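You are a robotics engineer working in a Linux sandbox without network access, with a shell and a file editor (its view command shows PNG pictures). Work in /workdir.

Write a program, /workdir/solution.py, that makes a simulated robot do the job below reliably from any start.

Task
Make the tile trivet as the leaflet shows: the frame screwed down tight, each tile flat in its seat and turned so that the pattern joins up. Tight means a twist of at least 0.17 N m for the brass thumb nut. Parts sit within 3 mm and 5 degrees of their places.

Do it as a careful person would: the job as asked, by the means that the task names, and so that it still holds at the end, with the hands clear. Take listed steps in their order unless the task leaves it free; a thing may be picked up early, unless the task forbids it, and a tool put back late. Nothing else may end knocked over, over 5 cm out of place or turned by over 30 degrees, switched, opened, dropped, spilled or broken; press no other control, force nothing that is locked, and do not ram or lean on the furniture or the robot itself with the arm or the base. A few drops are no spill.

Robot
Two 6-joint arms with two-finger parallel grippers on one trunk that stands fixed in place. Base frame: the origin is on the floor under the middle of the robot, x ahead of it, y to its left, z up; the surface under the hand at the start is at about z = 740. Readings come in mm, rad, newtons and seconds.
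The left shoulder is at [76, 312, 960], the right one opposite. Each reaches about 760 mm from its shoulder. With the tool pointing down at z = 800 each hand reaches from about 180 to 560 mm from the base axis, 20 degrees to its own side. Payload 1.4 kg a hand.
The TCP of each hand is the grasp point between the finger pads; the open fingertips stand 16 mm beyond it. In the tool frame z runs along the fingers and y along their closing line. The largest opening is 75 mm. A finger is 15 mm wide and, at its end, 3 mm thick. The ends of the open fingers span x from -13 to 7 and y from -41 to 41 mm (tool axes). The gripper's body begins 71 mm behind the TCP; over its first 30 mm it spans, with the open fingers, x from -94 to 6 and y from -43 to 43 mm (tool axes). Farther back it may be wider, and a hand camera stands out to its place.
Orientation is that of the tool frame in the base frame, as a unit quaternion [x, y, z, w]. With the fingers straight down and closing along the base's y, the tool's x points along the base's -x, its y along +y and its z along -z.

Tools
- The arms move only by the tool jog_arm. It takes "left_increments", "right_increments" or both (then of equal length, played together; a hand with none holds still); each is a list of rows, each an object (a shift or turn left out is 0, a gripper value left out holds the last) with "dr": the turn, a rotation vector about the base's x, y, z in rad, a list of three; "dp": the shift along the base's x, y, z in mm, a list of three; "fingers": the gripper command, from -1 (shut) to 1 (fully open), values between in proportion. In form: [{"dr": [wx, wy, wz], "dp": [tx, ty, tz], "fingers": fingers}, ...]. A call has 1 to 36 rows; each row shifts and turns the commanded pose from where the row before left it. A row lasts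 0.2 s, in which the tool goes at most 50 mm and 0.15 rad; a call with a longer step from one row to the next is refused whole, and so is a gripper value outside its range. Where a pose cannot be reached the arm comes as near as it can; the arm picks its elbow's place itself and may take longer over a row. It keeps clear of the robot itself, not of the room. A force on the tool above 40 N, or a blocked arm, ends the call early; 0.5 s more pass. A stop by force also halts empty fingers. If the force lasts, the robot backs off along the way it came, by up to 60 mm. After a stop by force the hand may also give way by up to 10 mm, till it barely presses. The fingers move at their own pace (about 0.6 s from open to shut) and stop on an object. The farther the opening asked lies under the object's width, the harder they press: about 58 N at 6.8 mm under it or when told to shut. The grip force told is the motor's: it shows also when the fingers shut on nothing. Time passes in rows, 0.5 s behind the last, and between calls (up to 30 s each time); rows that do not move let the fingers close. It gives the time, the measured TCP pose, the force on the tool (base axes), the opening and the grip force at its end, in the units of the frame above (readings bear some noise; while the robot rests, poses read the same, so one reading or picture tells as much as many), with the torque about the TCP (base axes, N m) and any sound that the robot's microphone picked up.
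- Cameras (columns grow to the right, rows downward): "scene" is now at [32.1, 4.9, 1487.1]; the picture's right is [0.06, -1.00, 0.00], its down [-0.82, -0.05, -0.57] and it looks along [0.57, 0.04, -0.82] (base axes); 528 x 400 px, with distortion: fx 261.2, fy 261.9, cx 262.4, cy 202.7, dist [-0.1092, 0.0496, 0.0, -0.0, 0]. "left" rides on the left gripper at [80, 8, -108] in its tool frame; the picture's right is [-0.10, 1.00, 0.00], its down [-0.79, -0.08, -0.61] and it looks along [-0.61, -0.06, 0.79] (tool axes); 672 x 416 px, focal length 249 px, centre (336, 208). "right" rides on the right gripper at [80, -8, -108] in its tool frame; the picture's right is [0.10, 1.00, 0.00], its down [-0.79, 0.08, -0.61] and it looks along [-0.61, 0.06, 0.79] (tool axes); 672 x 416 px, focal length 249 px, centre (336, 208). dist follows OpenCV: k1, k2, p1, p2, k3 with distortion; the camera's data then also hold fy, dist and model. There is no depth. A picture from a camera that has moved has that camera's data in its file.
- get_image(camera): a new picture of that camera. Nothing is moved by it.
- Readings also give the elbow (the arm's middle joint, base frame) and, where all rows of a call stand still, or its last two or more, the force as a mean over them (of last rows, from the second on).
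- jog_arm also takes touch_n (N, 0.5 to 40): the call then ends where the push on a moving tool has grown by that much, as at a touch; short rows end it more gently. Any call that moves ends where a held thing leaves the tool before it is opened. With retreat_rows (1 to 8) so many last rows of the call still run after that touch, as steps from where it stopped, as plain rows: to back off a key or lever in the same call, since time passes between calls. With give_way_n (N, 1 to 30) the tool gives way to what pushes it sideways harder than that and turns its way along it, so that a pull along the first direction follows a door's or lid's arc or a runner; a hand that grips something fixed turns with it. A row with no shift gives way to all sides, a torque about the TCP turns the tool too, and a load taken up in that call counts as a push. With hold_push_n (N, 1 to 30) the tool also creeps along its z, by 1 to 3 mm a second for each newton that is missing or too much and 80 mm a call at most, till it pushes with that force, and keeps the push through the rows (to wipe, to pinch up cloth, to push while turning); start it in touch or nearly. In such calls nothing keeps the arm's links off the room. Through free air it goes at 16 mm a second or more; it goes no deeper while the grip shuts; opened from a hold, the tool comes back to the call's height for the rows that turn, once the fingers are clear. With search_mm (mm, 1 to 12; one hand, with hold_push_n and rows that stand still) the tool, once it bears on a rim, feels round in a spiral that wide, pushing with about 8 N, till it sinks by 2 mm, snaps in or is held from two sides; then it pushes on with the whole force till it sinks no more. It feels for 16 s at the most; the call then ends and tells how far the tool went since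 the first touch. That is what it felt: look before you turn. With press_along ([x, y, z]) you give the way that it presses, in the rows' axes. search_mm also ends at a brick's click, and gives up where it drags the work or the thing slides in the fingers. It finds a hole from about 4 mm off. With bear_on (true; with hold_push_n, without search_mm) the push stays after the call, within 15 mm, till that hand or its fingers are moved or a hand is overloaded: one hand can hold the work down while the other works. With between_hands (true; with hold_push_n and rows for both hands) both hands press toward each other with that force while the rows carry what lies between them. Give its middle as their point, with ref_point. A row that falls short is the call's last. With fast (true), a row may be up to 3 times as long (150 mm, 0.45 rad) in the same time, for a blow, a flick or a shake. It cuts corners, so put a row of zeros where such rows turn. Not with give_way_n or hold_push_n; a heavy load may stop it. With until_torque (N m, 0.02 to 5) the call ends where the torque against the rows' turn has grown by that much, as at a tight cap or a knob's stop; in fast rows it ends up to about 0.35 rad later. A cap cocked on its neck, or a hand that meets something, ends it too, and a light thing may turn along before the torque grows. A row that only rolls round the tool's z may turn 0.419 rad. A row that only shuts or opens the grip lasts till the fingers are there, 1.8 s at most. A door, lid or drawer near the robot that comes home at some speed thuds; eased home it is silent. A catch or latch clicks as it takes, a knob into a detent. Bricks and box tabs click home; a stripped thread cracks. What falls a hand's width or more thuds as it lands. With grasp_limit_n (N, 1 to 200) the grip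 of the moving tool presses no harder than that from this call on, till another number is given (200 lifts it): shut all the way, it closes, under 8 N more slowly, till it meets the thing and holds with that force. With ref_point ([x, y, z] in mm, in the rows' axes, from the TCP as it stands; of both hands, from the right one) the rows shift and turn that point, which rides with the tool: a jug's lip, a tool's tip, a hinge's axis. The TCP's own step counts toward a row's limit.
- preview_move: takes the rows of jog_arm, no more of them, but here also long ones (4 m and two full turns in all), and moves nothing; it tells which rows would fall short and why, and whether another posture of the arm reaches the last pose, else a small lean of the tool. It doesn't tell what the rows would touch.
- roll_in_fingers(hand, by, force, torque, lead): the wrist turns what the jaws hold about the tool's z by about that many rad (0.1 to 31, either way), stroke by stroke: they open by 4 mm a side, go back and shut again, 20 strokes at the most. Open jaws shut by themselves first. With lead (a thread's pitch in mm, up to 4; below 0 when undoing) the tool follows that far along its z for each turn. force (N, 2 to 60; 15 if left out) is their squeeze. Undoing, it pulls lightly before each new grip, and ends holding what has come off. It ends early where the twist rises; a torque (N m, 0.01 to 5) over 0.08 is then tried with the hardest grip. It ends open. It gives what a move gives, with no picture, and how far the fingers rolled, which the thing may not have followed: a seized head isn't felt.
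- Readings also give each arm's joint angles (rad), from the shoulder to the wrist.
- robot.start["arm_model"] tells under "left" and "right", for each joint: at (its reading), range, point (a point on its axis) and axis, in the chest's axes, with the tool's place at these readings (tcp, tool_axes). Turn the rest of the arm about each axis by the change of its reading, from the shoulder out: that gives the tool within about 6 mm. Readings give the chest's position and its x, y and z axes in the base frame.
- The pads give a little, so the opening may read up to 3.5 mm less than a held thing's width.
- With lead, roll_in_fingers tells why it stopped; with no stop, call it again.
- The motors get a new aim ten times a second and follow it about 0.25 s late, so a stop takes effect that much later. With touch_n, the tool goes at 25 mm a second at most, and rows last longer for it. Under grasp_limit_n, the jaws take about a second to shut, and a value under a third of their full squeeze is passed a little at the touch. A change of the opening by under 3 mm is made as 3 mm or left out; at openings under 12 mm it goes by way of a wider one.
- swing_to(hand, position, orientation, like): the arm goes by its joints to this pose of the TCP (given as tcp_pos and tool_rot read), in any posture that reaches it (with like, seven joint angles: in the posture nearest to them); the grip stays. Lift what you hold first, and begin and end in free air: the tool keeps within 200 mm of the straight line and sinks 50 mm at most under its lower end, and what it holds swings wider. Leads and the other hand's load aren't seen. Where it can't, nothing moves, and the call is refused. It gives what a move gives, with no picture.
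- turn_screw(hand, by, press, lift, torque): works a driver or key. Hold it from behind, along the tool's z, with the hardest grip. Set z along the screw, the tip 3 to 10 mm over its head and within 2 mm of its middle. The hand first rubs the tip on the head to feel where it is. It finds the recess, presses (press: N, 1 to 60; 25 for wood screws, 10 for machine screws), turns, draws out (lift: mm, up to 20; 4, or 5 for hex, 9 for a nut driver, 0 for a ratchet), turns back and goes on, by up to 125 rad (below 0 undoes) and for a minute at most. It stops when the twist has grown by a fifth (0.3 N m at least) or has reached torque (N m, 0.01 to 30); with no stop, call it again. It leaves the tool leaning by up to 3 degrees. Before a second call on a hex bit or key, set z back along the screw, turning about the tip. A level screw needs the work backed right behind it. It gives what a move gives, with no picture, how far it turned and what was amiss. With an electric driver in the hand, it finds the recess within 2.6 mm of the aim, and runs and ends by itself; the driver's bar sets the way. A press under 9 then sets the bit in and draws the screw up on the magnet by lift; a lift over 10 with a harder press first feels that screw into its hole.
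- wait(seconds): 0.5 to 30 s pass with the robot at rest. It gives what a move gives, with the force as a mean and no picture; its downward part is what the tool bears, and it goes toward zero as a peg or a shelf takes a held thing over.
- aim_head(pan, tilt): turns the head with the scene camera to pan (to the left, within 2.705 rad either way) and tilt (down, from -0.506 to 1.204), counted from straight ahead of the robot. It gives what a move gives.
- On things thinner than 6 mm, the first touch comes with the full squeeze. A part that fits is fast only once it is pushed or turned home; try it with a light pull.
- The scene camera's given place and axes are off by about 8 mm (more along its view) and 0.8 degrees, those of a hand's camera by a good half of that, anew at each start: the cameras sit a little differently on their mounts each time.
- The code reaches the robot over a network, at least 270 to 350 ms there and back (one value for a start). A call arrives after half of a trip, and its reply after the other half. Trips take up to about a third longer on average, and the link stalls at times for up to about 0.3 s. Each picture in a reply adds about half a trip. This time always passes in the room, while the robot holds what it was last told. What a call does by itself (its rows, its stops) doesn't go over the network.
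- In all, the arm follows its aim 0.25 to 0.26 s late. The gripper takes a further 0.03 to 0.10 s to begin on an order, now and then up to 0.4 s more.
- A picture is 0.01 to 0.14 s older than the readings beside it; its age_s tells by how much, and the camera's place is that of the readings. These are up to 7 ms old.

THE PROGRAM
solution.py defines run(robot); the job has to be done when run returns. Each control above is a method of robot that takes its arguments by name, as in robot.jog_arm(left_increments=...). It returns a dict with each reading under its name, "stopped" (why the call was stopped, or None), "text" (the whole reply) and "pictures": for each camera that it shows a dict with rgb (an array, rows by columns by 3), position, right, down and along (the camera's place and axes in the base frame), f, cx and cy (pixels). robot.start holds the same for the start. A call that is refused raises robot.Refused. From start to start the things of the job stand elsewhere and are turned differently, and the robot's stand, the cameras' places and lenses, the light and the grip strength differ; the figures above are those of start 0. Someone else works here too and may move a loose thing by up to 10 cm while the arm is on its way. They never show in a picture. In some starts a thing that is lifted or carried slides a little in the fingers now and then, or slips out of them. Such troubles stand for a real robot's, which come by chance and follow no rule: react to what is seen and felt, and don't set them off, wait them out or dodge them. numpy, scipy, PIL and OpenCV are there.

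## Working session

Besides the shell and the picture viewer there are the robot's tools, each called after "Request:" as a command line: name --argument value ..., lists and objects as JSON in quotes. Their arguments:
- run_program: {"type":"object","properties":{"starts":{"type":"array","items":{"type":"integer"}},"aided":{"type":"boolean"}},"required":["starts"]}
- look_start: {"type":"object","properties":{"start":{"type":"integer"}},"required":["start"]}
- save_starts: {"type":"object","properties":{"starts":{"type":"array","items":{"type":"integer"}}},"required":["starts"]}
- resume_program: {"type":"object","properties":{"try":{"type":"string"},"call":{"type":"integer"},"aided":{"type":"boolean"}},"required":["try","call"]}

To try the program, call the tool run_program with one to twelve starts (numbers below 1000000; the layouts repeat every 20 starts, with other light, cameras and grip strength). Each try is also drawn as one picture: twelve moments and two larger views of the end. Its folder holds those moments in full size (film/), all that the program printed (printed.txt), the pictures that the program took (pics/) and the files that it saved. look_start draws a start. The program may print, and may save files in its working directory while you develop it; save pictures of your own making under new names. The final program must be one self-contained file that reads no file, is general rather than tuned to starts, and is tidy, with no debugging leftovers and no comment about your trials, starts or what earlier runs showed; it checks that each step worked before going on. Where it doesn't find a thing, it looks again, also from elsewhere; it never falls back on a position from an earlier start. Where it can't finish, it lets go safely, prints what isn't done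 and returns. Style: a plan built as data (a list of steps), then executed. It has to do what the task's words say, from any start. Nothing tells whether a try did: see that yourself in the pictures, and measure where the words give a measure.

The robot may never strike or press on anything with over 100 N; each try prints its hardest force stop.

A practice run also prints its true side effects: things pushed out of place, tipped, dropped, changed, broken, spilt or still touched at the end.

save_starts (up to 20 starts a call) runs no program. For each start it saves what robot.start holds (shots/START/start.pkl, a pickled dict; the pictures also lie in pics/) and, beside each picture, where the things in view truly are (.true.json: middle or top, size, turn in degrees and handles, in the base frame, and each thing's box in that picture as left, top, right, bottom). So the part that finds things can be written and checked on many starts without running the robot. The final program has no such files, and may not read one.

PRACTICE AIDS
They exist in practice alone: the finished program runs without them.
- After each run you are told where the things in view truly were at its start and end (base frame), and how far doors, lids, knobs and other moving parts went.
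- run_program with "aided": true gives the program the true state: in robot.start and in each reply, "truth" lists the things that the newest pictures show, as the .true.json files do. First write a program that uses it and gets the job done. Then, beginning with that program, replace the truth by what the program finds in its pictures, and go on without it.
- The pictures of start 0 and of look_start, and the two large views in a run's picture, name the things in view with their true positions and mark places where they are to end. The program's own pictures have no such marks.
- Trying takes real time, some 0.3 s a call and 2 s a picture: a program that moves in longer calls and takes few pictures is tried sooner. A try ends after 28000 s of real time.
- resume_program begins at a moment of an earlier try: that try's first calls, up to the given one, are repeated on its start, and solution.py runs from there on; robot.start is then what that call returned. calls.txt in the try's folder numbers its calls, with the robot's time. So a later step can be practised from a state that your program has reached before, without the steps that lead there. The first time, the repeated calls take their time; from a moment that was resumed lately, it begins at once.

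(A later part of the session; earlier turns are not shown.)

```bash
cd /workdir && ls && wc -l src/*.py
```

```text
build.py
bun.pkl
bun.py
bun2.py
bun3.py
bunlib.py
cal1.pkl
calF.pkl
calib.py
cand.py
cmp.py
devlib.py
e1.py
e2.py
e3.py
e4.py
e5.py
e6.py
e7.py
ed.py
ex1.py
ex2.py
ex3.py
ex4.py
ex5.py
exlib.py
hdr.py
id.py
ins.py
kfit.py
kin.py
kin0.py
lag.py
mm.py
mock
mock.py
models0.py
mont.py
mv.py
nutcal.py
nutd.pkl
nutset.pkl
nutset.py
o1.txt
o2.txt
off.py
ov.py
pics
runs
shots
solution.py
src
src_bak5
src_bak6
src_bak7
start0
t.py
t2.py
t3.py
t4.py
t5.py
t6.py
t7.py
t8.py
t9.py
tb.py
tr.py
v
walls.py
zoom.py
zz.py
    88 src/a_base.py
   292 src/b_arm.py
   375 src/c_render.py
   120 src/d_models.py
    89 src/e_spot.py
   123 src/f_hand.py
   231 src/g_route.py
    33 src/h_plan.py
   381 src/i_eyes.py
   589 src/j_work.py
    50 src/k_run.py
  2371 total
```

```bash
cd /workdir && cat src/a_base.py src/b_arm.py
```

```text
"""Builds the tile trivet: rails, thumb nuts and tiles, each guided by the hand cameras."""
import collections
import contextlib
import functools
import itertools
from dataclasses import dataclass, field

import cv2
import numpy as np
from numpy.lib.stride_tricks import sliding_window_view
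from scipy.optimize import least_squares
from scipy.spatial import ConvexHull
from scipy.spatial.transform import Rotation

# ---------------------------------------------------------------- poses (4 x 4, mm)

DEG = np.pi / 180


def pose(p=(0, 0, 0), R=None):
    T = np.eye(4)
    T[:3, 3] = p
    if R is not None:
        T[:3, :3] = R
    return T


def shift(x=0.0, y=0.0, z=0.0):
    return pose((x, y, z))


def turn(x=0.0, y=0.0, z=0.0):
    return pose(R=cv2.Rodrigues(np.array([x, y, z], float))[0])


def inv(T):
    return pose(-T[:3, :3].T @ T[:3, 3], T[:3, :3].T)


def apply(T, points):
    return np.asarray(points, float) @ T[:3, :3].T + T[:3, 3]


def rotvec(R):
    return Rotation.from_matrix(R[:3, :3]).as_rotvec()


def gap(A, B):
    """Shift and turn that take pose B to pose A, in the axes that both are given in."""
    return np.r_[A[:3, 3] - B[:3, 3], rotvec(A[:3, :3] @ B[:3, :3].T)]


def moved(T, d):
    """The inverse of gap: T shifted by d[:3] and turned about its own origin by d[3:]."""
    return pose(T[:3, 3] + d[:3], turn(*d[3:])[:3, :3] @ T[:3, :3])


def blend(A, B, t):
    return moved(A, gap(B, A) * t)


def swung(axis, angle, T):
    """T turned about the z axis of another pose."""
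    return axis @ turn(z=angle) @ inv(axis) @ T


def eased(start, end, step):
    """Values that lead from start to end by about step, and by less at both ends."""
    count = int(abs(end - start) / step) + 2
    steps = np.r_[0.4, np.ones(count - 1), 0.4]
    return start + (end - start) * np.cumsum(steps) / steps.sum()


def yaw_of(T):
    return np.arctan2(T[1, 0] - T[0, 1], T[0, 0] + T[1, 1])


def tilt_of(T):
    return np.arccos(np.clip(T[2, 2], -1, 1))


def wrap(a, period=2 * np.pi):
    return (a + period / 2) % period - period / 2


def norm(v):
    return float(np.linalg.norm(v))


# ---------------------------------------------------------------- arm geometry
# Joints: base yaw, shoulder, elbow, wrist pitch, wrist side, roll.

SIDE = {"left": 1.0, "right": -1.0}
UPPER_ARM, FOREARM, ELBOW_BEND = 264.0, float(np.hypot(245, 60)), float(np.arctan2(60, 245))
WRIST, HAND, TCP_OFFSET, SHOULDER_OFFSET = 74.05, 166.3, 44.0, 20.0
JOINT_LOW = np.array([-2.5, -1.5, 0.40, -1.53, -1.53, -2.05])
JOINT_HIGH = np.array([2.5, 2.05, 3.05, 1.53, 1.53, 2.05])
FINGERS_DOWN = turn(y=np.pi)
TIP = np.array([6.0, 0.0, 16.0])  # the corner of the fingertips that is lowest when the hand leans outward
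FULL_OPENING = 75.0


def base_of(name):
    return np.array([60.0, 300.0 * SIDE[name], 960.0])


def forward(name, q):
    fore, lean = q[1] + q[2] - ELBOW_BEND, np.pi - q[1] - q[2] - q[3]
    out = SHOULDER_OFFSET + UPPER_ARM * np.sin(q[1]) + FOREARM * np.sin(fore) + WRIST * np.sin(lean)
    up = UPPER_ARM * np.cos(q[1]) + FOREARM * np.cos(fore) - WRIST * np.cos(lean)
    R = (turn(z=q[0]) @ turn(y=-lean) @ turn(x=q[4]) @ FINGERS_DOWN @ turn(z=q[5]))[:3, :3]
    return pose(base_of(name) + [out * np.cos(q[0]), out * np.sin(q[0]), up] + R @ [TCP_OFFSET, 0, HAND], R)


def inverse(name, T, least_elbow=ELBOW_BEND):
    """Joint angles for a tool pose; where that is too far away, the arm points at it with the elbow at its least."""
    wrist = T[:3, 3] - T[:3, :3] @ [TCP_OFFSET, 0, HAND] - base_of(name)
    yaw = np.arctan2(wrist[1], wrist[0])
    local = turn(z=-yaw) @ T
    side, lean = np.arcsin(np.clip(local[1, 2], -1, 1)), np.arctan2(local[0, 2], -local[2, 2])
    roll = yaw_of((turn(y=-lean) @ turn(x=side) @ FINGERS_DOWN).T @ pose(R=local[:3, :3]))
    out = np.hypot(wrist[0], wrist[1]) - SHOULDER_OFFSET - WRIST * np.sin(lean)
    up = wrist[2] + WRIST * np.cos(lean)
    bend = np.arccos(np.clip((out ** 2 + up ** 2 - UPPER_ARM ** 2 - FOREARM ** 2) / (2 * UPPER_ARM * FOREARM), -1, 1))
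    bend = max(bend, least_elbow - ELBOW_BEND)
    shoulder = np.arctan2(out, up) - np.arctan2(FOREARM * np.sin(bend), UPPER_ARM + FOREARM * np.cos(bend))
    elbow = bend + ELBOW_BEND
    return np.array([yaw, shoulder, elbow, np.pi - lean - shoulder - elbow, side, roll])


def joint_margin(q):
    return float(min((q - JOINT_LOW).min(), (JOINT_HIGH - q).min()))


def jacobian(pose_of, q):
    T = pose_of(q)
    return np.column_stack([gap(pose_of(q + 1e-5 * axis), T) / 1e-5 for axis in np.eye(6)])


def hand_pose(tip, azimuth, lean):
    """The tool pose with the fingertips' corner at tip, the fingers leaning toward the azimuth."""
    return pose(tip) @ turn(z=azimuth) @ turn(y=-lean) @ FINGERS_DOWN @ pose(-TIP)


def fingertip_pose(point, azimuth, lean, roll):
    """Like hand_pose for the shut fingers, which reach farther when they are rolled by a quarter turn."""
    lowest = np.array([0.5 + 5.5 * np.cos(roll), -1.9 * np.sin(roll), TIP[2]])
    return hand_pose(point, azimuth, lean) @ pose(TIP) @ turn(z=roll) @ pose(-lowest)


def span(name, point):
    """How far a point is from an arm's base, seen from above."""
    return norm(np.asarray(point)[:2] - base_of(name)[:2])


def bearing(name, point):
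    d = np.asarray(point)[:2] - base_of(name)[:2]
    return np.arctan2(d[1], d[0])


def gravity_load(q):
    """The weight's moment on shoulder and elbow, as a share of that of the outstretched arm."""
    fore = np.sin(q[1] + q[2] - ELBOW_BEND)
    return np.array([0.55 * np.sin(q[1]) + 0.45 * np.sin(fore), fore])


# ---------------------------------------------------------------- moving a soft arm with friction

FRICTION = np.array([[7, 10, 14, 22, 19, 13], [7, 13, 19, 22, 19, 13]]) * 1e-3  # rad trailed, going up and down
LOAD_FRICTION = np.outer([28e-3, 36e-3], np.eye(6)[1])  # added at the shoulder under the full weight
RUNNING_FRICTION = np.array([3, 2, 2, 5, 6, 6]) * 1e-3  # added in long moves
BREAKAWAY = np.array([2.2, 1.45, 1.7, 1.6, 1.3, 1.45])  # the least pulse that moves a joint, over its friction
PULSE_GAIN = np.array([0.45, 0.7, 0.9, 0.5, 0.3, 0.38])  # how far it moves for what the pulse has beyond that
SCATTER = np.array([1.5, 3.5, 6.0, 2.5, 1.3, 1.3]) * 1e-3  # how exactly it makes a small step
LONGEST_PULSE = 0.016
STIFFNESS = np.array([80.0, 80.0, 80.0, 10.0, 10.0, 10.0]) * 1e3  # N mm / rad
SLIDING = 0.5  # the pull that it takes to slide a thing, over the press on it
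SHOULDER = np.eye(6)[1]
SUBSETS = [np.array(s) for s in itertools.product((False, True), repeat=6) if any(s)]


class Trouble(Exception):
    """A step did not work out; the plan may try it again."""


class Lost(Trouble):
    """A part is not where it was believed to be."""


class Stopped(Trouble):
    """A move ended early."""


class Arm:
    """One arm: its readings, its calibration, and moves that allow for the joints' friction."""

    def __init__(self, robot, name):
        self.robot, self.name = robot, name
        self.calibration = np.zeros(11)  # joint zeros, sag of shoulder and elbow, shift of the base
        self.boost = np.zeros((2, 6))  # what pulses have lacked lately, going up and down
        self.read(robot.start)
        self.command = self.q.copy()

    def read(self, reply):
        s = SIDE[self.name]
        a = np.array(reply[self.name + "_joint angles"])
        q = np.array([-s * a[0], a[1], a[3], a[4], s * (a[5] - np.pi / 2), -s * a[6]])
        told = pose(reply[self.name + "_tcp_pos"], Rotation.from_quat(reply[self.name + "_tool_rot"]).as_matrix())
        weight = 1 / np.array([0.1, 0.1, 0.1, 1e-3, 1e-3, 1e-3])
        J = jacobian(lambda j: forward(self.name, j), q) * weight[:, None]
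        self.q = q + np.linalg.solve(J.T @ J + np.eye(6) / 1e-3 ** 2, J.T @ (gap(told, forward(self.name, q)) * weight))
        self.opening = reply[self.name + "_opening"]
        self.reply = reply

    def true_pose(self, q, calibration=None):
        c = self.calibration if calibration is None else calibration
        return pose(c[8:]) @ forward(self.name, q + self.joint_errors(q, c))

    @staticmethod
    def joint_errors(q, c):
        return c[:6] + np.r_[0, c[6:8] * gravity_load(q), 0, 0, 0]

    @property
    def tool(self):
        return self.true_pose(self.q)

    def joints_for(self, T):
        q = inverse(self.name, pose(-self.calibration[8:]) @ T, JOINT_LOW[2] + self.calibration[2] + self.calibration[7])
        return q - self.joint_errors(q - self.calibration[:6], self.calibration)

    def margin(self, T):
        """How far (rad) the joints stay from their ends, with the command that holds them there."""
        true_bend = inverse(self.name, pose(-self.calibration[8:]) @ T)[2]
        return min(joint_margin(self.joints_for(T)) - 0.03, true_bend - JOINT_LOW[2])

    def lead(self, q, direction):
        """How far the command has to run ahead of joints that move in these directions."""
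        width = FRICTION + LOAD_FRICTION * abs(gravity_load(q)[0])
        return direction * np.where(direction > 0, width[0], width[1])

    def send(self, commands, fingers=None, **options):
        """Plays joint commands as rows; fingers maps the index of a command to an opening."""
        rows, last = [], self.command
        for index, command in enumerate(commands):
            command = np.clip(command, JOINT_LOW, JOINT_HIGH)
            whole = gap(forward(self.name, command), forward(self.name, last))
            count = int(max(norm(whole[:3]) / 45, norm(whole[3:]) / 0.14)) + 1
            poses = [forward(self.name, q) for q in np.linspace(last, command, count + 1)]
            steps = [gap(b, a) for a, b in zip(poses, poses[1:])]
            new = [{"dp": d[:3].tolist(), "dr": d[3:].tolist()} for d in steps]
            if fingers and index in fingers:
                new[0]["fingers"] = float(np.clip(2 * fingers[index] / FULL_OPENING - 1, -1, 1))
            rows += new
            last = command
        self.command = last
        for first in range(0, len(rows), 36):
            self.read(self.robot.jog_arm(**{self.name + "_increments": rows[first:first + 36]}, **options))
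            if self.reply["stopped"]:
                self.command = self.q.copy()
                raise Stopped(f"the {self.name} arm was {self.reply['stopped']}")

    def take_command(self):
        """Sets the commanded pose anew, a little above where the hand is: stops and fixed things shift it."""
        self.command = self.q.copy()
        for lift in (10, 30, 0):
            q = inverse(self.name, shift(z=lift) @ forward(self.name, self.q), JOINT_LOW[2] + 0.05)
            q = np.clip(q, JOINT_LOW + 0.05, JOINT_HIGH - 0.05)
            T = forward(self.name, q)
            try:
                self.read(self.robot.swing_to(hand=self.name, position=T[:3, 3].tolist(),
                                              orientation=Rotation.from_matrix(T[:3, :3]).as_quat().tolist()))
            except self.robot.Refused:
                continue
            self.command = q
            return

    def leading(self, path, start):
        """Commands that make the joints follow the path from start on."""
        steps = np.diff([start] + list(path), axis=0)
        running = RUNNING_FRICTION * np.clip(np.abs(steps).sum(0) / 0.12, 0, 1)
        directions = np.clip(steps / 1.5e-3, -1, 1)
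        return [q + self.lead(q, direction) + running * direction for q, direction in zip(path, directions)]

    def line(self, start, goal, step=40.0, spin=0.13):
        """Joint waypoints along a straight line of the tool, slower toward its end."""
        whole = gap(goal, start)
        count = max(norm(whole[:3]) / step, norm(whole[3:]) / spin, 1e-3)
        ease = [count - left for left in (0.75, 0.2) if left < count]
        marks = (list(np.linspace(0, ease[0], int(np.ceil(ease[0])) + 1)[1:-1]) if ease else []) + ease + [count]
        return [self.joints_for(blend(start, goal, mark / count)) for mark in marks]

    def follow(self, path, opening=None, opening_at=0):
        """Runs along joint waypoints and leaves the command where it holds the joints still."""
        commands = self.leading(path, self.q)
        self.boost *= 0.8
        self.send(commands + [commands[-1]] * 2 + [path[-1]], None if opening is None else {opening_at: opening})

    def nudge(self, change):
        """A small step of some joints while the others stay stuck: a short pulse that just frees them."""
        start, direction = self.q, np.sign(change)
        if np.abs(change).max() > LONGEST_PULSE:
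            return self.follow([start + change])
        ways = np.array([direction > 0, direction < 0])
        pulse = BREAKAWAY * self.lead(start, direction) + 0.85 * change / PULSE_GAIN + direction * (self.boost * ways).sum(0)
        self.send([start + pulse, start + change])
        short = (start + 0.85 * change - self.q) * direction
        self.boost = np.clip(self.boost + ways * np.clip(0.5 * short / PULSE_GAIN, -4e-3, 4e-3), -8e-3, 14e-3)

    def fall(self, part):
        """How something in the hand moves for each mm that the shoulder alone lifts it."""
        way = gap(self.true_pose(self.q + 1e-4 * SHOULDER) @ part, self.tool @ part)
        return way / way[2]

    def sink(self, depth):
        """Lowers the hand with the shoulder alone: how far is not exact, but the way is."""
        self.follow([self.q + SHOULDER * depth / span(self.name, self.tool[:, 3])])

    def wiggle(self, press, sway, turns=2):
        """Bears down with so many newtons and sways the wrist in a circle, so that a part finds its way."""
        start, out = self.q, span(self.name, self.tool[:, 3])
        down = self.lead(start, SHOULDER) + SHOULDER * press * out / STIFFNESS[1]
        width = self.lead(start, np.ones(6)) * 1.25 + sway / np.array([np.inf, np.inf, np.inf, 240, 170, 250])
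        angles = np.arange(8 * turns) * np.pi / 4
        rounds = [start + down + width * [0, 0, 0, np.cos(a), np.sin(a), np.sin(1.5 * a)] for a in angles]
        self.send(rounds + [start + down] * 2 + [start])
        self.send([self.q])

    def scrape(self, tools, press):
        """Runs the fingertips along tool poses, bearing down with so many newtons and pulling along the way."""
        path = [self.joints_for(T) for T in tools]
        commands, ahead = [], np.diff([apply(T, TIP) for T in tools[:1] + tools], axis=0)
        for q, command, way in zip(path, self.leading(path, self.q), ahead):
            force = press * (SLIDING * way / max(norm(way), 1) - [0, 0, 1])
            commands.append(command + force @ jacobian(lambda j: self.true_pose(j) @ pose(TIP), q)[:3] / STIFFNESS)
        self.send([(self.q + commands[0]) / 2, commands[0]] + commands + [commands[-1], path[-1]])

    def twist(self, axis, start, first, last, **options):
        """Turns a gripped thing about an axis, bearing down a little; the angles count from the start pose."""
        path = [self.joints_for(shift(z=-min(2, 3 * abs(a))) @ swung(axis, a, start)) for a in eased(first, last, 0.125)]
        commands = self.leading(path, self.q)
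        self.send(commands + [commands[-1]] * 2, **options)
        return self.reply[self.name + "_wrist_torque"][2]

    def best_step(self, goal, part, weight):
        """The joint step expected to leave the least weighted error of a point that the hand carries."""
        error = weight @ gap(goal @ part, self.tool @ part)
        J = weight @ jacobian(lambda q: self.true_pose(q) @ part, self.q)
        noise = (J ** 2).sum(0) * SCATTER ** 2
        best = (error @ error, np.zeros(6))
        for used in SUBSETS:
            A = J[:, used]
            step = np.linalg.solve(A.T @ A + np.eye(used.sum()) * 0.03 / 0.03 ** 2, A.T @ error)
            cost = norm(error - A @ step) ** 2 + noise[used].sum()
            if cost < best[0]:
                best = (cost, np.zeros(6))
                best[1][used] = step
        return best[1]

    def miss(self, goal, part, weight):
        return float(np.abs(weight @ gap(goal @ part, self.tool @ part)).max())

    def settle(self, goal, weight, part=pose(TIP), tries=5):
        """Brings the tool to the goal, going by the readings, till the weighted error is under one."""
        for _ in range(tries):
            if self.miss(goal, part, weight) < 1:
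                return True
            step = self.best_step(goal, part, weight)
            if not step.any():
                break
            self.nudge(step)
        return self.miss(goal, part, weight) < 1

    def set_fingers(self, opening, rows=3, **options):
        self.send([self.command] * rows, {0: opening}, **options)


def tolerance(frame, mm, degrees):
    """Weights for errors, from what is allowed along and about the axes of a frame."""
    return np.diag(1 / np.r_[mm, np.array(degrees) * DEG]) @ np.kron(np.eye(2), frame[:3, :3].T)
```

```bash
cd /workdir && cat src/f_hand.py src/g_route.py src/h_plan.py
```

```text
# ---------------------------------------------------------------- a hand with its camera

SAFE_Z = 805.0  # clear of everything on the bench
BULK = np.array([[83, 0, -112, 18], [-44, 0, -120, 58], [-44, 0, -166, 55], [-44, 0, -230, 55]]  # camera, body, wrist: x, y, z, radius
                + [[x, y, -79, 12] for x in range(-86, 0, 14) for y in (-35, 35)])  # the body's front edges
PARKING = {"left": 400.0, "right": -490.0}  # y at which a hand waits, out of the scene camera's view
BODY_ROW = 270  # from this row on a hand's picture shows the gripper's body
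COARSE, FINE = ((2, 6), (1, 5), (1, 3)), ((1, 4), (1, 3))


@functools.lru_cache(16)
def hand_points(opening):
    """Points on the fingers' lower edges and balls for the rest of the hand, with their radii."""
    z = np.array([16, 13, 10, 6, 2, -4, -12.9])
    share = (16 - z) / 28.9
    near = np.c_[6 + 0 * z, 1.92 + 5.44 * share, z]
    far = np.c_[-5 - 26.5 * share, 1.92 + 1.1 * share, z]
    outer = np.r_[near, far, [[0.5, 1.92, 16], [6, 16, -35], [6, 26, -57], [-69, 10, -57]]]
    one = np.r_[outer, outer[:15] * [1, 0, 1]] + [0, opening / 2, 0]
    return np.r_[one, one * [1, -1, 1], BULK[:, :3]], np.r_[np.zeros(2 * len(one)), BULK[:, 3]]


@functools.cache
def surface_of(kind):
    """Points along a part's edges."""
    if kind is NUT:
        return np.r_[circle(0, 0, -8, 7.4), circle(0, 0, -3, 11), circle(0, 0, 8, 11)]
    along = np.linspace(-0.5, 0.5, kind.size[0] // 5)
    edges = [(t, s) for t in along for s in (-0.5, 0.5)] + [(s, t) for t in np.linspace(-0.5, 0.5, 10) for s in (-0.5, 0.5)]
    return np.array([(x, y, z) for x, y in edges for z in (-0.5, 0.5)]) * kind.size


def prior_in(frame, mm, degrees):
    """The information on a pose that is known so well along and about the axes of a frame."""
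    weight = tolerance(frame, mm, degrees)
    return weight.T @ weight


class Hand(Arm):
    """An arm that sees: it knows where its camera sits and where the part in its fingers is."""

    def __init__(self, robot, name):
        super().__init__(robot, name)
        self.mount = inv(forward(name, self.q)) @ make_view(robot.start["pictures"][name]).camera
        self.parking = PARKING[name]
        self.sightings = []  # (joints, fit of the base)
        self.board = None  # the base's pose as last seen from about here
        self.held, self.hold = None, None  # the part, and its pose in the tool's frame

    def picture(self):
        view = make_view(self.robot.get_image(camera=self.name)["pictures"][self.name])
        view.camera = self.tool @ self.mount
        view.clear[BODY_ROW:] = False
        return view

    def look(self):
        """A picture with the fingers masked out."""
        view = self.picture()
        fingers = np.zeros(view.clear.shape, np.uint8)
        for points in finger_points(self.opening):
            outline = cv2.convexHull(np.float32(view.project(apply(inv(self.mount), points))))
            cv2.fillConvexPoly(fingers, np.int32(np.rint(outline)), 1)
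        view.clear &= cv2.dilate(fingers, np.ones((3, 3))) == 0
        return view

    def find_mount(self):
        """Finds the camera's true place from where it sees the open fingers."""
        view, faces = self.picture(), finger_faces(self.opening)
        nominal = inv(self.mount)
        found = fit(view, search(view, nominal, faces, 24, 2), faces, loose_prior(5, 0.5), COARSE, expected=nominal)
        if found.agree < 0.6:
            raise Trouble(f"the {self.name} camera does not show the fingers clearly")
        self.mount = inv(found.T)

    def calibrate(self, board):
        """Fits the arm's own errors to the sightings of the base."""
        spread = np.r_[np.full(6, 0.03), 0.02, 0.02, 20, 20, 4, np.full(3, 0.004)]
        slack = np.diag(np.r_[np.full(3, 1.0), np.full(3, 0.003)] ** 2)
        weights = [np.linalg.cholesky(np.linalg.inv(found.cov + slack)).T for _, found in self.sightings]

        def mount_for(c):
            return pose(TIP) @ turn(*c[11:]) @ pose(-TIP) @ self.mount

        def errors(x):
            c = x * spread
            return np.concatenate([x] + [weight @ gap(inv(self.true_pose(q, c[:11]) @ mount_for(c)) @ board, found.T)
                                         for weight, (q, found) in zip(weights, self.sightings)])

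        best = least_squares(errors, np.zeros(14), loss="soft_l1", f_scale=2).x * spread
        self.calibration = best[:11]
        return mount_for(best)

    def lowest(self, T):
        """The height of the lowest point of the hand and its load at a tool pose."""
        points, radii = hand_points(self.opening)
        heights = apply(T, points)[:, 2] - radii
        if self.held:
            heights = np.r_[heights, apply(T @ self.hold, surface_of(self.held.kind))[:, 2]]
        return heights.min()

    def raised(self, T):
        return shift(z=max(0.0, SAFE_Z - self.lowest(T))) @ T

    def reach(self, goal, opening=None, step=12.0):
        self.follow(self.line(self.tool, goal, step), opening)

    def travel(self, goal, opening=None):
        """Up, across above everything on the bench, and down to the goal."""
        start, self.board = self.tool, None
        above_start, above_goal = self.raised(start), self.raised(goal)
        first, last = self.joints_for(above_start), self.joints_for(above_goal)
        count = int(max(np.abs(last - first) / [0.07, 0.07, 0.07, 0.12, 0.12, 0.12])) + 2
        shares = (1 - np.cos(np.linspace(0, np.pi, count + 1)[1:])) / 4 + np.linspace(0, 0.5, count + 1)[1:]
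        across = [self.joints_for(self.raised(self.true_pose(first + (last - first) * share))) for share in shares]
        up = self.line(start, above_start, 20) if above_start[2, 3] > start[2, 3] else []
        down = self.line(above_goal, goal, 15) if above_goal[2, 3] > goal[2, 3] else []
        self.follow(up + across + down, opening, len(up))

    def park(self):
        goal = hand_pose((240, self.parking, 985), 0.3 * SIDE[self.name], 15 * DEG)
        if norm(gap(goal, self.tool)[:3]) > 25:
            self.travel(goal, None if self.held else FULL_OPENING)

# ---------------------------------------------------------------- choosing hands, grips and routes


@dataclass(eq=False)
class Part:
    """A part and its pose as last seen; seat is where it has been fitted, astray that it may lie on others."""
    kind: Kind
    T: np.ndarray
    seat: object = None
    failures: int = 0
    astray: bool = False


@dataclass
class Gate:
    """A narrow place on the way into a seat: its offset in the base's axes, and the error that it allows."""
    x: float
    y: float
    height: float
    room: float

    def over(self, place):
        return shift(self.x, self.y, self.height) @ place


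@dataclass(eq=False)
class Seat:
    """Where a part belongs, in the base's frame; stop is the height down to which it merely slides."""
    name: str
    kind: Kind
    T: np.ndarray
    gates: list
    stop: float = 0.0


@dataclass(eq=False)
class Grip:
    """The tool's pose in a part's frame; a rough grip is not square and only good for fetching."""
    tool: np.ndarray
    width: float
    cost: float
    rough: bool = False

    @property
    def opening(self):
        return min(self.width + 14, FULL_OPENING)


@functools.cache
def grips_for(kind):
    """The ways to hold a part, leaving out those that its symmetry repeats."""
    made = []

    def add(azimuth, lean, back, height, cost=0.0):
        tip = (-back - 6 * max(0, 1 - lean / 45), 0, height - kind.size[2] / 2)
        tool = turn(z=azimuth * DEG) @ hand_pose(tip, 0, lean * DEG)
        made.append(Grip(tool, kind.size[1], cost + ((lean - 12) / 25) ** 2))

    if kind in RAILS:
        for lean, back in itertools.product((10, 22, 34, 44), (27, 42, 60)):
            add(0, lean, back, 2.6, (back / 50) ** 2)
    elif kind is NUT:
        for lean in (0, 12, 24, 33, 40, 44, 48):
            add(0, lean, 0, 5.5)
        for angle in (-37, -49, -70, -135, -156, 100, 127):  # from all round, for a nut that has fallen over
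            depth = 2.6 if angle < -90 else 4.5
            tool = shift(z=2.5) @ turn(y=-angle * DEG) @ FINGERS_DOWN @ shift(depth, 0, depth) @ pose(-TIP)
            made.append(Grip(tool, kind.size[1], 1.0, True))
        for azimuth, lean in itertools.product((-90, 90, -45, 45, -135, 135), (12, 33, 44)):  # by its two ends, or aslant
            tool = turn(y=np.pi / 2) @ turn(z=azimuth * DEG) @ hand_pose((lean / 7.5 - 6, 0, -5), 0, lean * DEG)
            made.append(Grip(tool, 18, 2.0, True) if abs(azimuth) == 90 else Grip(tool, 26, 4.0, True))
    else:
        for azimuth in range(0, round(kind.period / DEG), 90):
            for lean, back, height in itertools.product((0, 12, 24, 33, 40, 46), (0, 10), (4.5, 7.5)):
                add(azimuth, lean, back, height, back / 8 + (height > 5) * 0.7)
    return made


class Obstacles:
    """Boxes, given as (pose, half sizes), that a hand has to stay clear of."""

    def __init__(self, boxes):
        self.inverse = np.array([inv(T) for T, _ in boxes])
        self.half = np.array([half for _, half in boxes], float)

    def distances(self, points):
        local = np.einsum("nij,pj->npi", self.inverse[:, :3, :3], points) + self.inverse[:, None, :3, 3]
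        beyond = np.abs(local) - self.half[:, None]
        return (np.linalg.norm(np.maximum(beyond, 0), axis=2) + np.minimum(beyond.max(2), 0)).min(0)

    def clearance(self, tool, opening):
        points, radii = hand_points(opening)
        return (self.distances(apply(tool, points)) - radii).min()


def fixture_boxes(board):
    def block(xs, ys, top):
        return board @ shift(np.mean(xs), np.mean(ys), top - BOARD_Z - 50), (np.ptp(xs) / 2, np.ptp(ys) / 2, 50)

    whole, half, jig = (-1000, 1000), (-BOARD_HALF, BOARD_HALF), (-BOARD_HALF - 10, BOARD_HALF + 10)
    boxes = [block(whole, whole, TABLE_Z), block(MAT_X, MAT_Y, MAT_Z), block(half, half, BOARD_Z),
             block(jig, (-74, 74), MAT_Z + 6), block((-14, 14), jig, MAT_Z + 6)]
    for a, b in SIGNS:
        boxes.append(block((a * STUD - 4, a * STUD + 4), (b * STUD - 4, b * STUD + 4), BOARD_Z + STUD_HEIGHT))
    wall = (board @ shift(y=WALL_Y + 500), (1000, 500, 1000))
    return boxes + [block(xs, BATTENS_Y, BATTEN_TOP) for xs in BATTENS_X] + [wall]


def part_box(part):
    margin = 0 if part.seat else 2.5
    return part.T, np.array(part.kind.size) / 2 + [margin, margin, margin / 2]


def reach_cost(hand, tool):
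    """Nothing in a comfortable posture, more near the joints' ends, infinite beyond them."""
    margin, elbow = hand.margin(tool), hand.joints_for(tool)[2]
    return np.inf if margin < 0.01 else 3 * max(0.0, 1 - margin / 0.3) ** 2 + 4 * max(0.0, (1 - elbow) / 0.4) ** 2


def on_side(T):
    return abs(T[2, 2]) < 0.6


def twins(kind, T):
    """The poses in which a part looks the same; of a nut on its side only those with a level y axis."""
    return [T @ turn(z=angle) for angle in np.arange(0, 2 * np.pi - 1e-6, np.pi if on_side(T) else kind.period)]


def nearest_twin(kind, T, like):
    return min(twins(kind, T), key=lambda twin: norm(gap(twin, like)[3:]))


def tipped(kind):
    """How a part may be tipped as it enters, with the cost: a rail can go on its studs a little aslant."""
    angles = [0] + [s * a for a in range(4, 21, 2) for s in (1, -1)] if kind is LIGHT_RAIL else [0]
    return [(shift(z=-5.5) @ turn(x=angle * DEG) @ shift(z=5.5), (angle / 11) ** 2) for angle in angles]


def drop_height(obstacles, tool, grip):
    """How far above its seat a part has to be let go for the opening fingers to stay clear."""
    return next((lift for lift in np.arange(0, 8, 0.5)
                 if obstacles.clearance(shift(z=lift) @ tool, grip.width + 5) > 0.7), np.inf)


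def stroke_ends(hand, nut, tool):
    """How far the hand can swing about a nut's axis, its elbow well bent: back, and in the screwing sense."""
    def easy(angle):
        T = swung(nut, angle * DEG, tool)
        return hand.margin(T) > 0.12 and hand.joints_for(T)[2] > 0.78

    return [max(itertools.takewhile(lambda a: easy(sense * a), range(0, 101, 4)), default=0) * sense * DEG for sense in (1, -1)]


def screwing_grip(hands, stud):
    """The hand, and its pose in the middle of a stroke, that turn a nut in the longest easy strokes."""
    def worth(way):
        hand, tool = way
        return np.ptp(stroke_ends(hand, stud, tool)) - 0.3 * tilt_of(tool @ FINGERS_DOWN)

    return max(((hand, pose(stud[:3, 3]) @ turn(z=bearing(hand.name, stud[:, 3])) @ grip.tool)
                for hand in hands for grip in grips_for(NUT) if not grip.rough), key=worth)


@dataclass
class Options:
    """For each hand and grip the cost of holding a part at a place, and the part's pose that is meant."""
    cost: np.ndarray
    poses: dict


def options(hands, kind, T, obstacles, seated=False):
    grips = grips_for(kind)
    found = Options(np.full((len(hands), len(grips)), np.inf), {})
    ways = itertools.product(enumerate(hands), enumerate(grips), twins(kind, T), tipped(kind)[:None if seated else 1])
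    for (h, hand), (g, grip), place, (tip, cost) in ways:
        tool = place @ tip @ grip.tool
        if seated and grip.rough or np.cos(yaw_of(tool @ FINGERS_DOWN) - bearing(hand.name, tool[:, 3])) < -0.5:
            continue
        cost += reach_cost(hand, tool)
        if cost >= found.cost[h, g]:
            continue
        if not seated:
            clearance = obstacles.clearance(tool, grip.opening)
            cost += np.inf if clearance < 0.8 else max(0.0, 2.5 - clearance)
        elif kind is not NUT:
            cost += drop_height(obstacles, tool, grip) * 0.6
        cost += 0.1 * (1 - np.cos(yaw_of(tool @ FINGERS_DOWN) - bearing(hand.name, tool[:, 3])))
        if cost < found.cost[h, g]:
            found.cost[h, g], found.poses[h, g] = cost, place
    return found


@dataclass
class Move:
    """One carry: take the part at start, and bring it to end, which may be its seat."""
    cost: float
    hand: Hand = None
    grip: Grip = None
    start: np.ndarray = None
    end: np.ndarray = None
    final: bool = False


def cheapest(kind, ways):
    return (ways.cost + [grip.cost for grip in grips_for(kind)]).min()


def best_move(hands, kind, here, there):
    grips = grips_for(kind)
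    total = here.cost + there.cost + [grip.cost for grip in grips] + 3
    h, g = np.unravel_index(total.argmin(), total.shape)
    if not np.isfinite(total[h, g]):
        return Move(np.inf)
    return Move(total[h, g], hands[h], grips[g], here.poses[h, g], there.poses[h, g])


def first_move(hands, kind, here, seat, stops):
    """The first carry of the cheapest way to a seat, with up to two changes of grip on the table."""
    direct = best_move(hands, kind, here, seat)
    direct.final = True
    if direct.cost < 9:
        return direct
    stops = stops()
    last = [best_move(hands, kind, stop, seat).cost for stop in stops]
    moves = [direct]
    for stop, rest in zip(stops, last):
        move = best_move(hands, kind, here, stop)
        move.cost += min([rest] + [best_move(hands, kind, stop, other).cost + cost for other, cost in zip(stops, last)])
        moves.append(move)
    return min(moves, key=lambda move: move.cost)

# ---------------------------------------------------------------- the seats

RAIL_TOP, LAP, THREAD = 11.0, 5.5, 5.5  # heights: the frame, its half laps, a nut that only sits on its thread


def rail_seat(name, x, y):
    """Light rails lie near and far, dark ones left and right; a dark one passes the laps best a little outward."""
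    if x:
        return Seat(name, LIGHT_RAIL, shift(x * STUD, 0, LAP) @ turn(z=np.pi / 2), [Gate(0, 0, STUD_HEIGHT, 0.7)])
    return Seat(name, DARK_RAIL, shift(0, y * STUD, LAP), [Gate(0, 0, STUD_HEIGHT - LAP, 0.7), Gate(0, 0.4 * y, LAP, 0.9)])


def nut_seat(name, x, y):
    return Seat(name, NUT, shift(x * STUD, y * STUD, RAIL_TOP + 8), [Gate(0, 0, STUD_HEIGHT - RAIL_TOP - 0.7, 0.7)], THREAD)


def tile_seat(name, x, y):
    """An outer tile has to go between the frame and its neighbours before it gets to the ribs."""
    kind = TILES[abs(x) + abs(y)]
    outward = np.arctan2(y, x) - (np.pi / 4 if kind is CORNER_TILE else 0)
    gates = [Gate(-1.2 * x, -1.2 * y, kind.size[2], 1.0)] if x or y else []
    return Seat(name, kind, shift(x * PITCH, y * PITCH, kind.size[2] / 2) @ turn(z=outward), gates)


RAIL_SEATS = [rail_seat("far rail", 1, 0), rail_seat("near rail", -1, 0), rail_seat("left rail", 0, 1), rail_seat("right rail", 0, -1)]
NUT_SEATS = [nut_seat("far left nut", 1, 1), nut_seat("far right nut", 1, -1),
             nut_seat("near left nut", -1, 1), nut_seat("near right nut", -1, -1)]
TILE_SEATS = [tile_seat("middle tile", 0, 0),
              tile_seat("far tile", 1, 0), tile_seat("left tile", 0, 1), tile_seat("right tile", 0, -1), tile_seat("near tile", -1, 0),
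              tile_seat("far left tile", 1, 1), tile_seat("far right tile", 1, -1),
              tile_seat("near left tile", -1, 1), tile_seat("near right tile", -1, -1)]
SEATS = RAIL_SEATS + NUT_SEATS + TILE_SEATS
```

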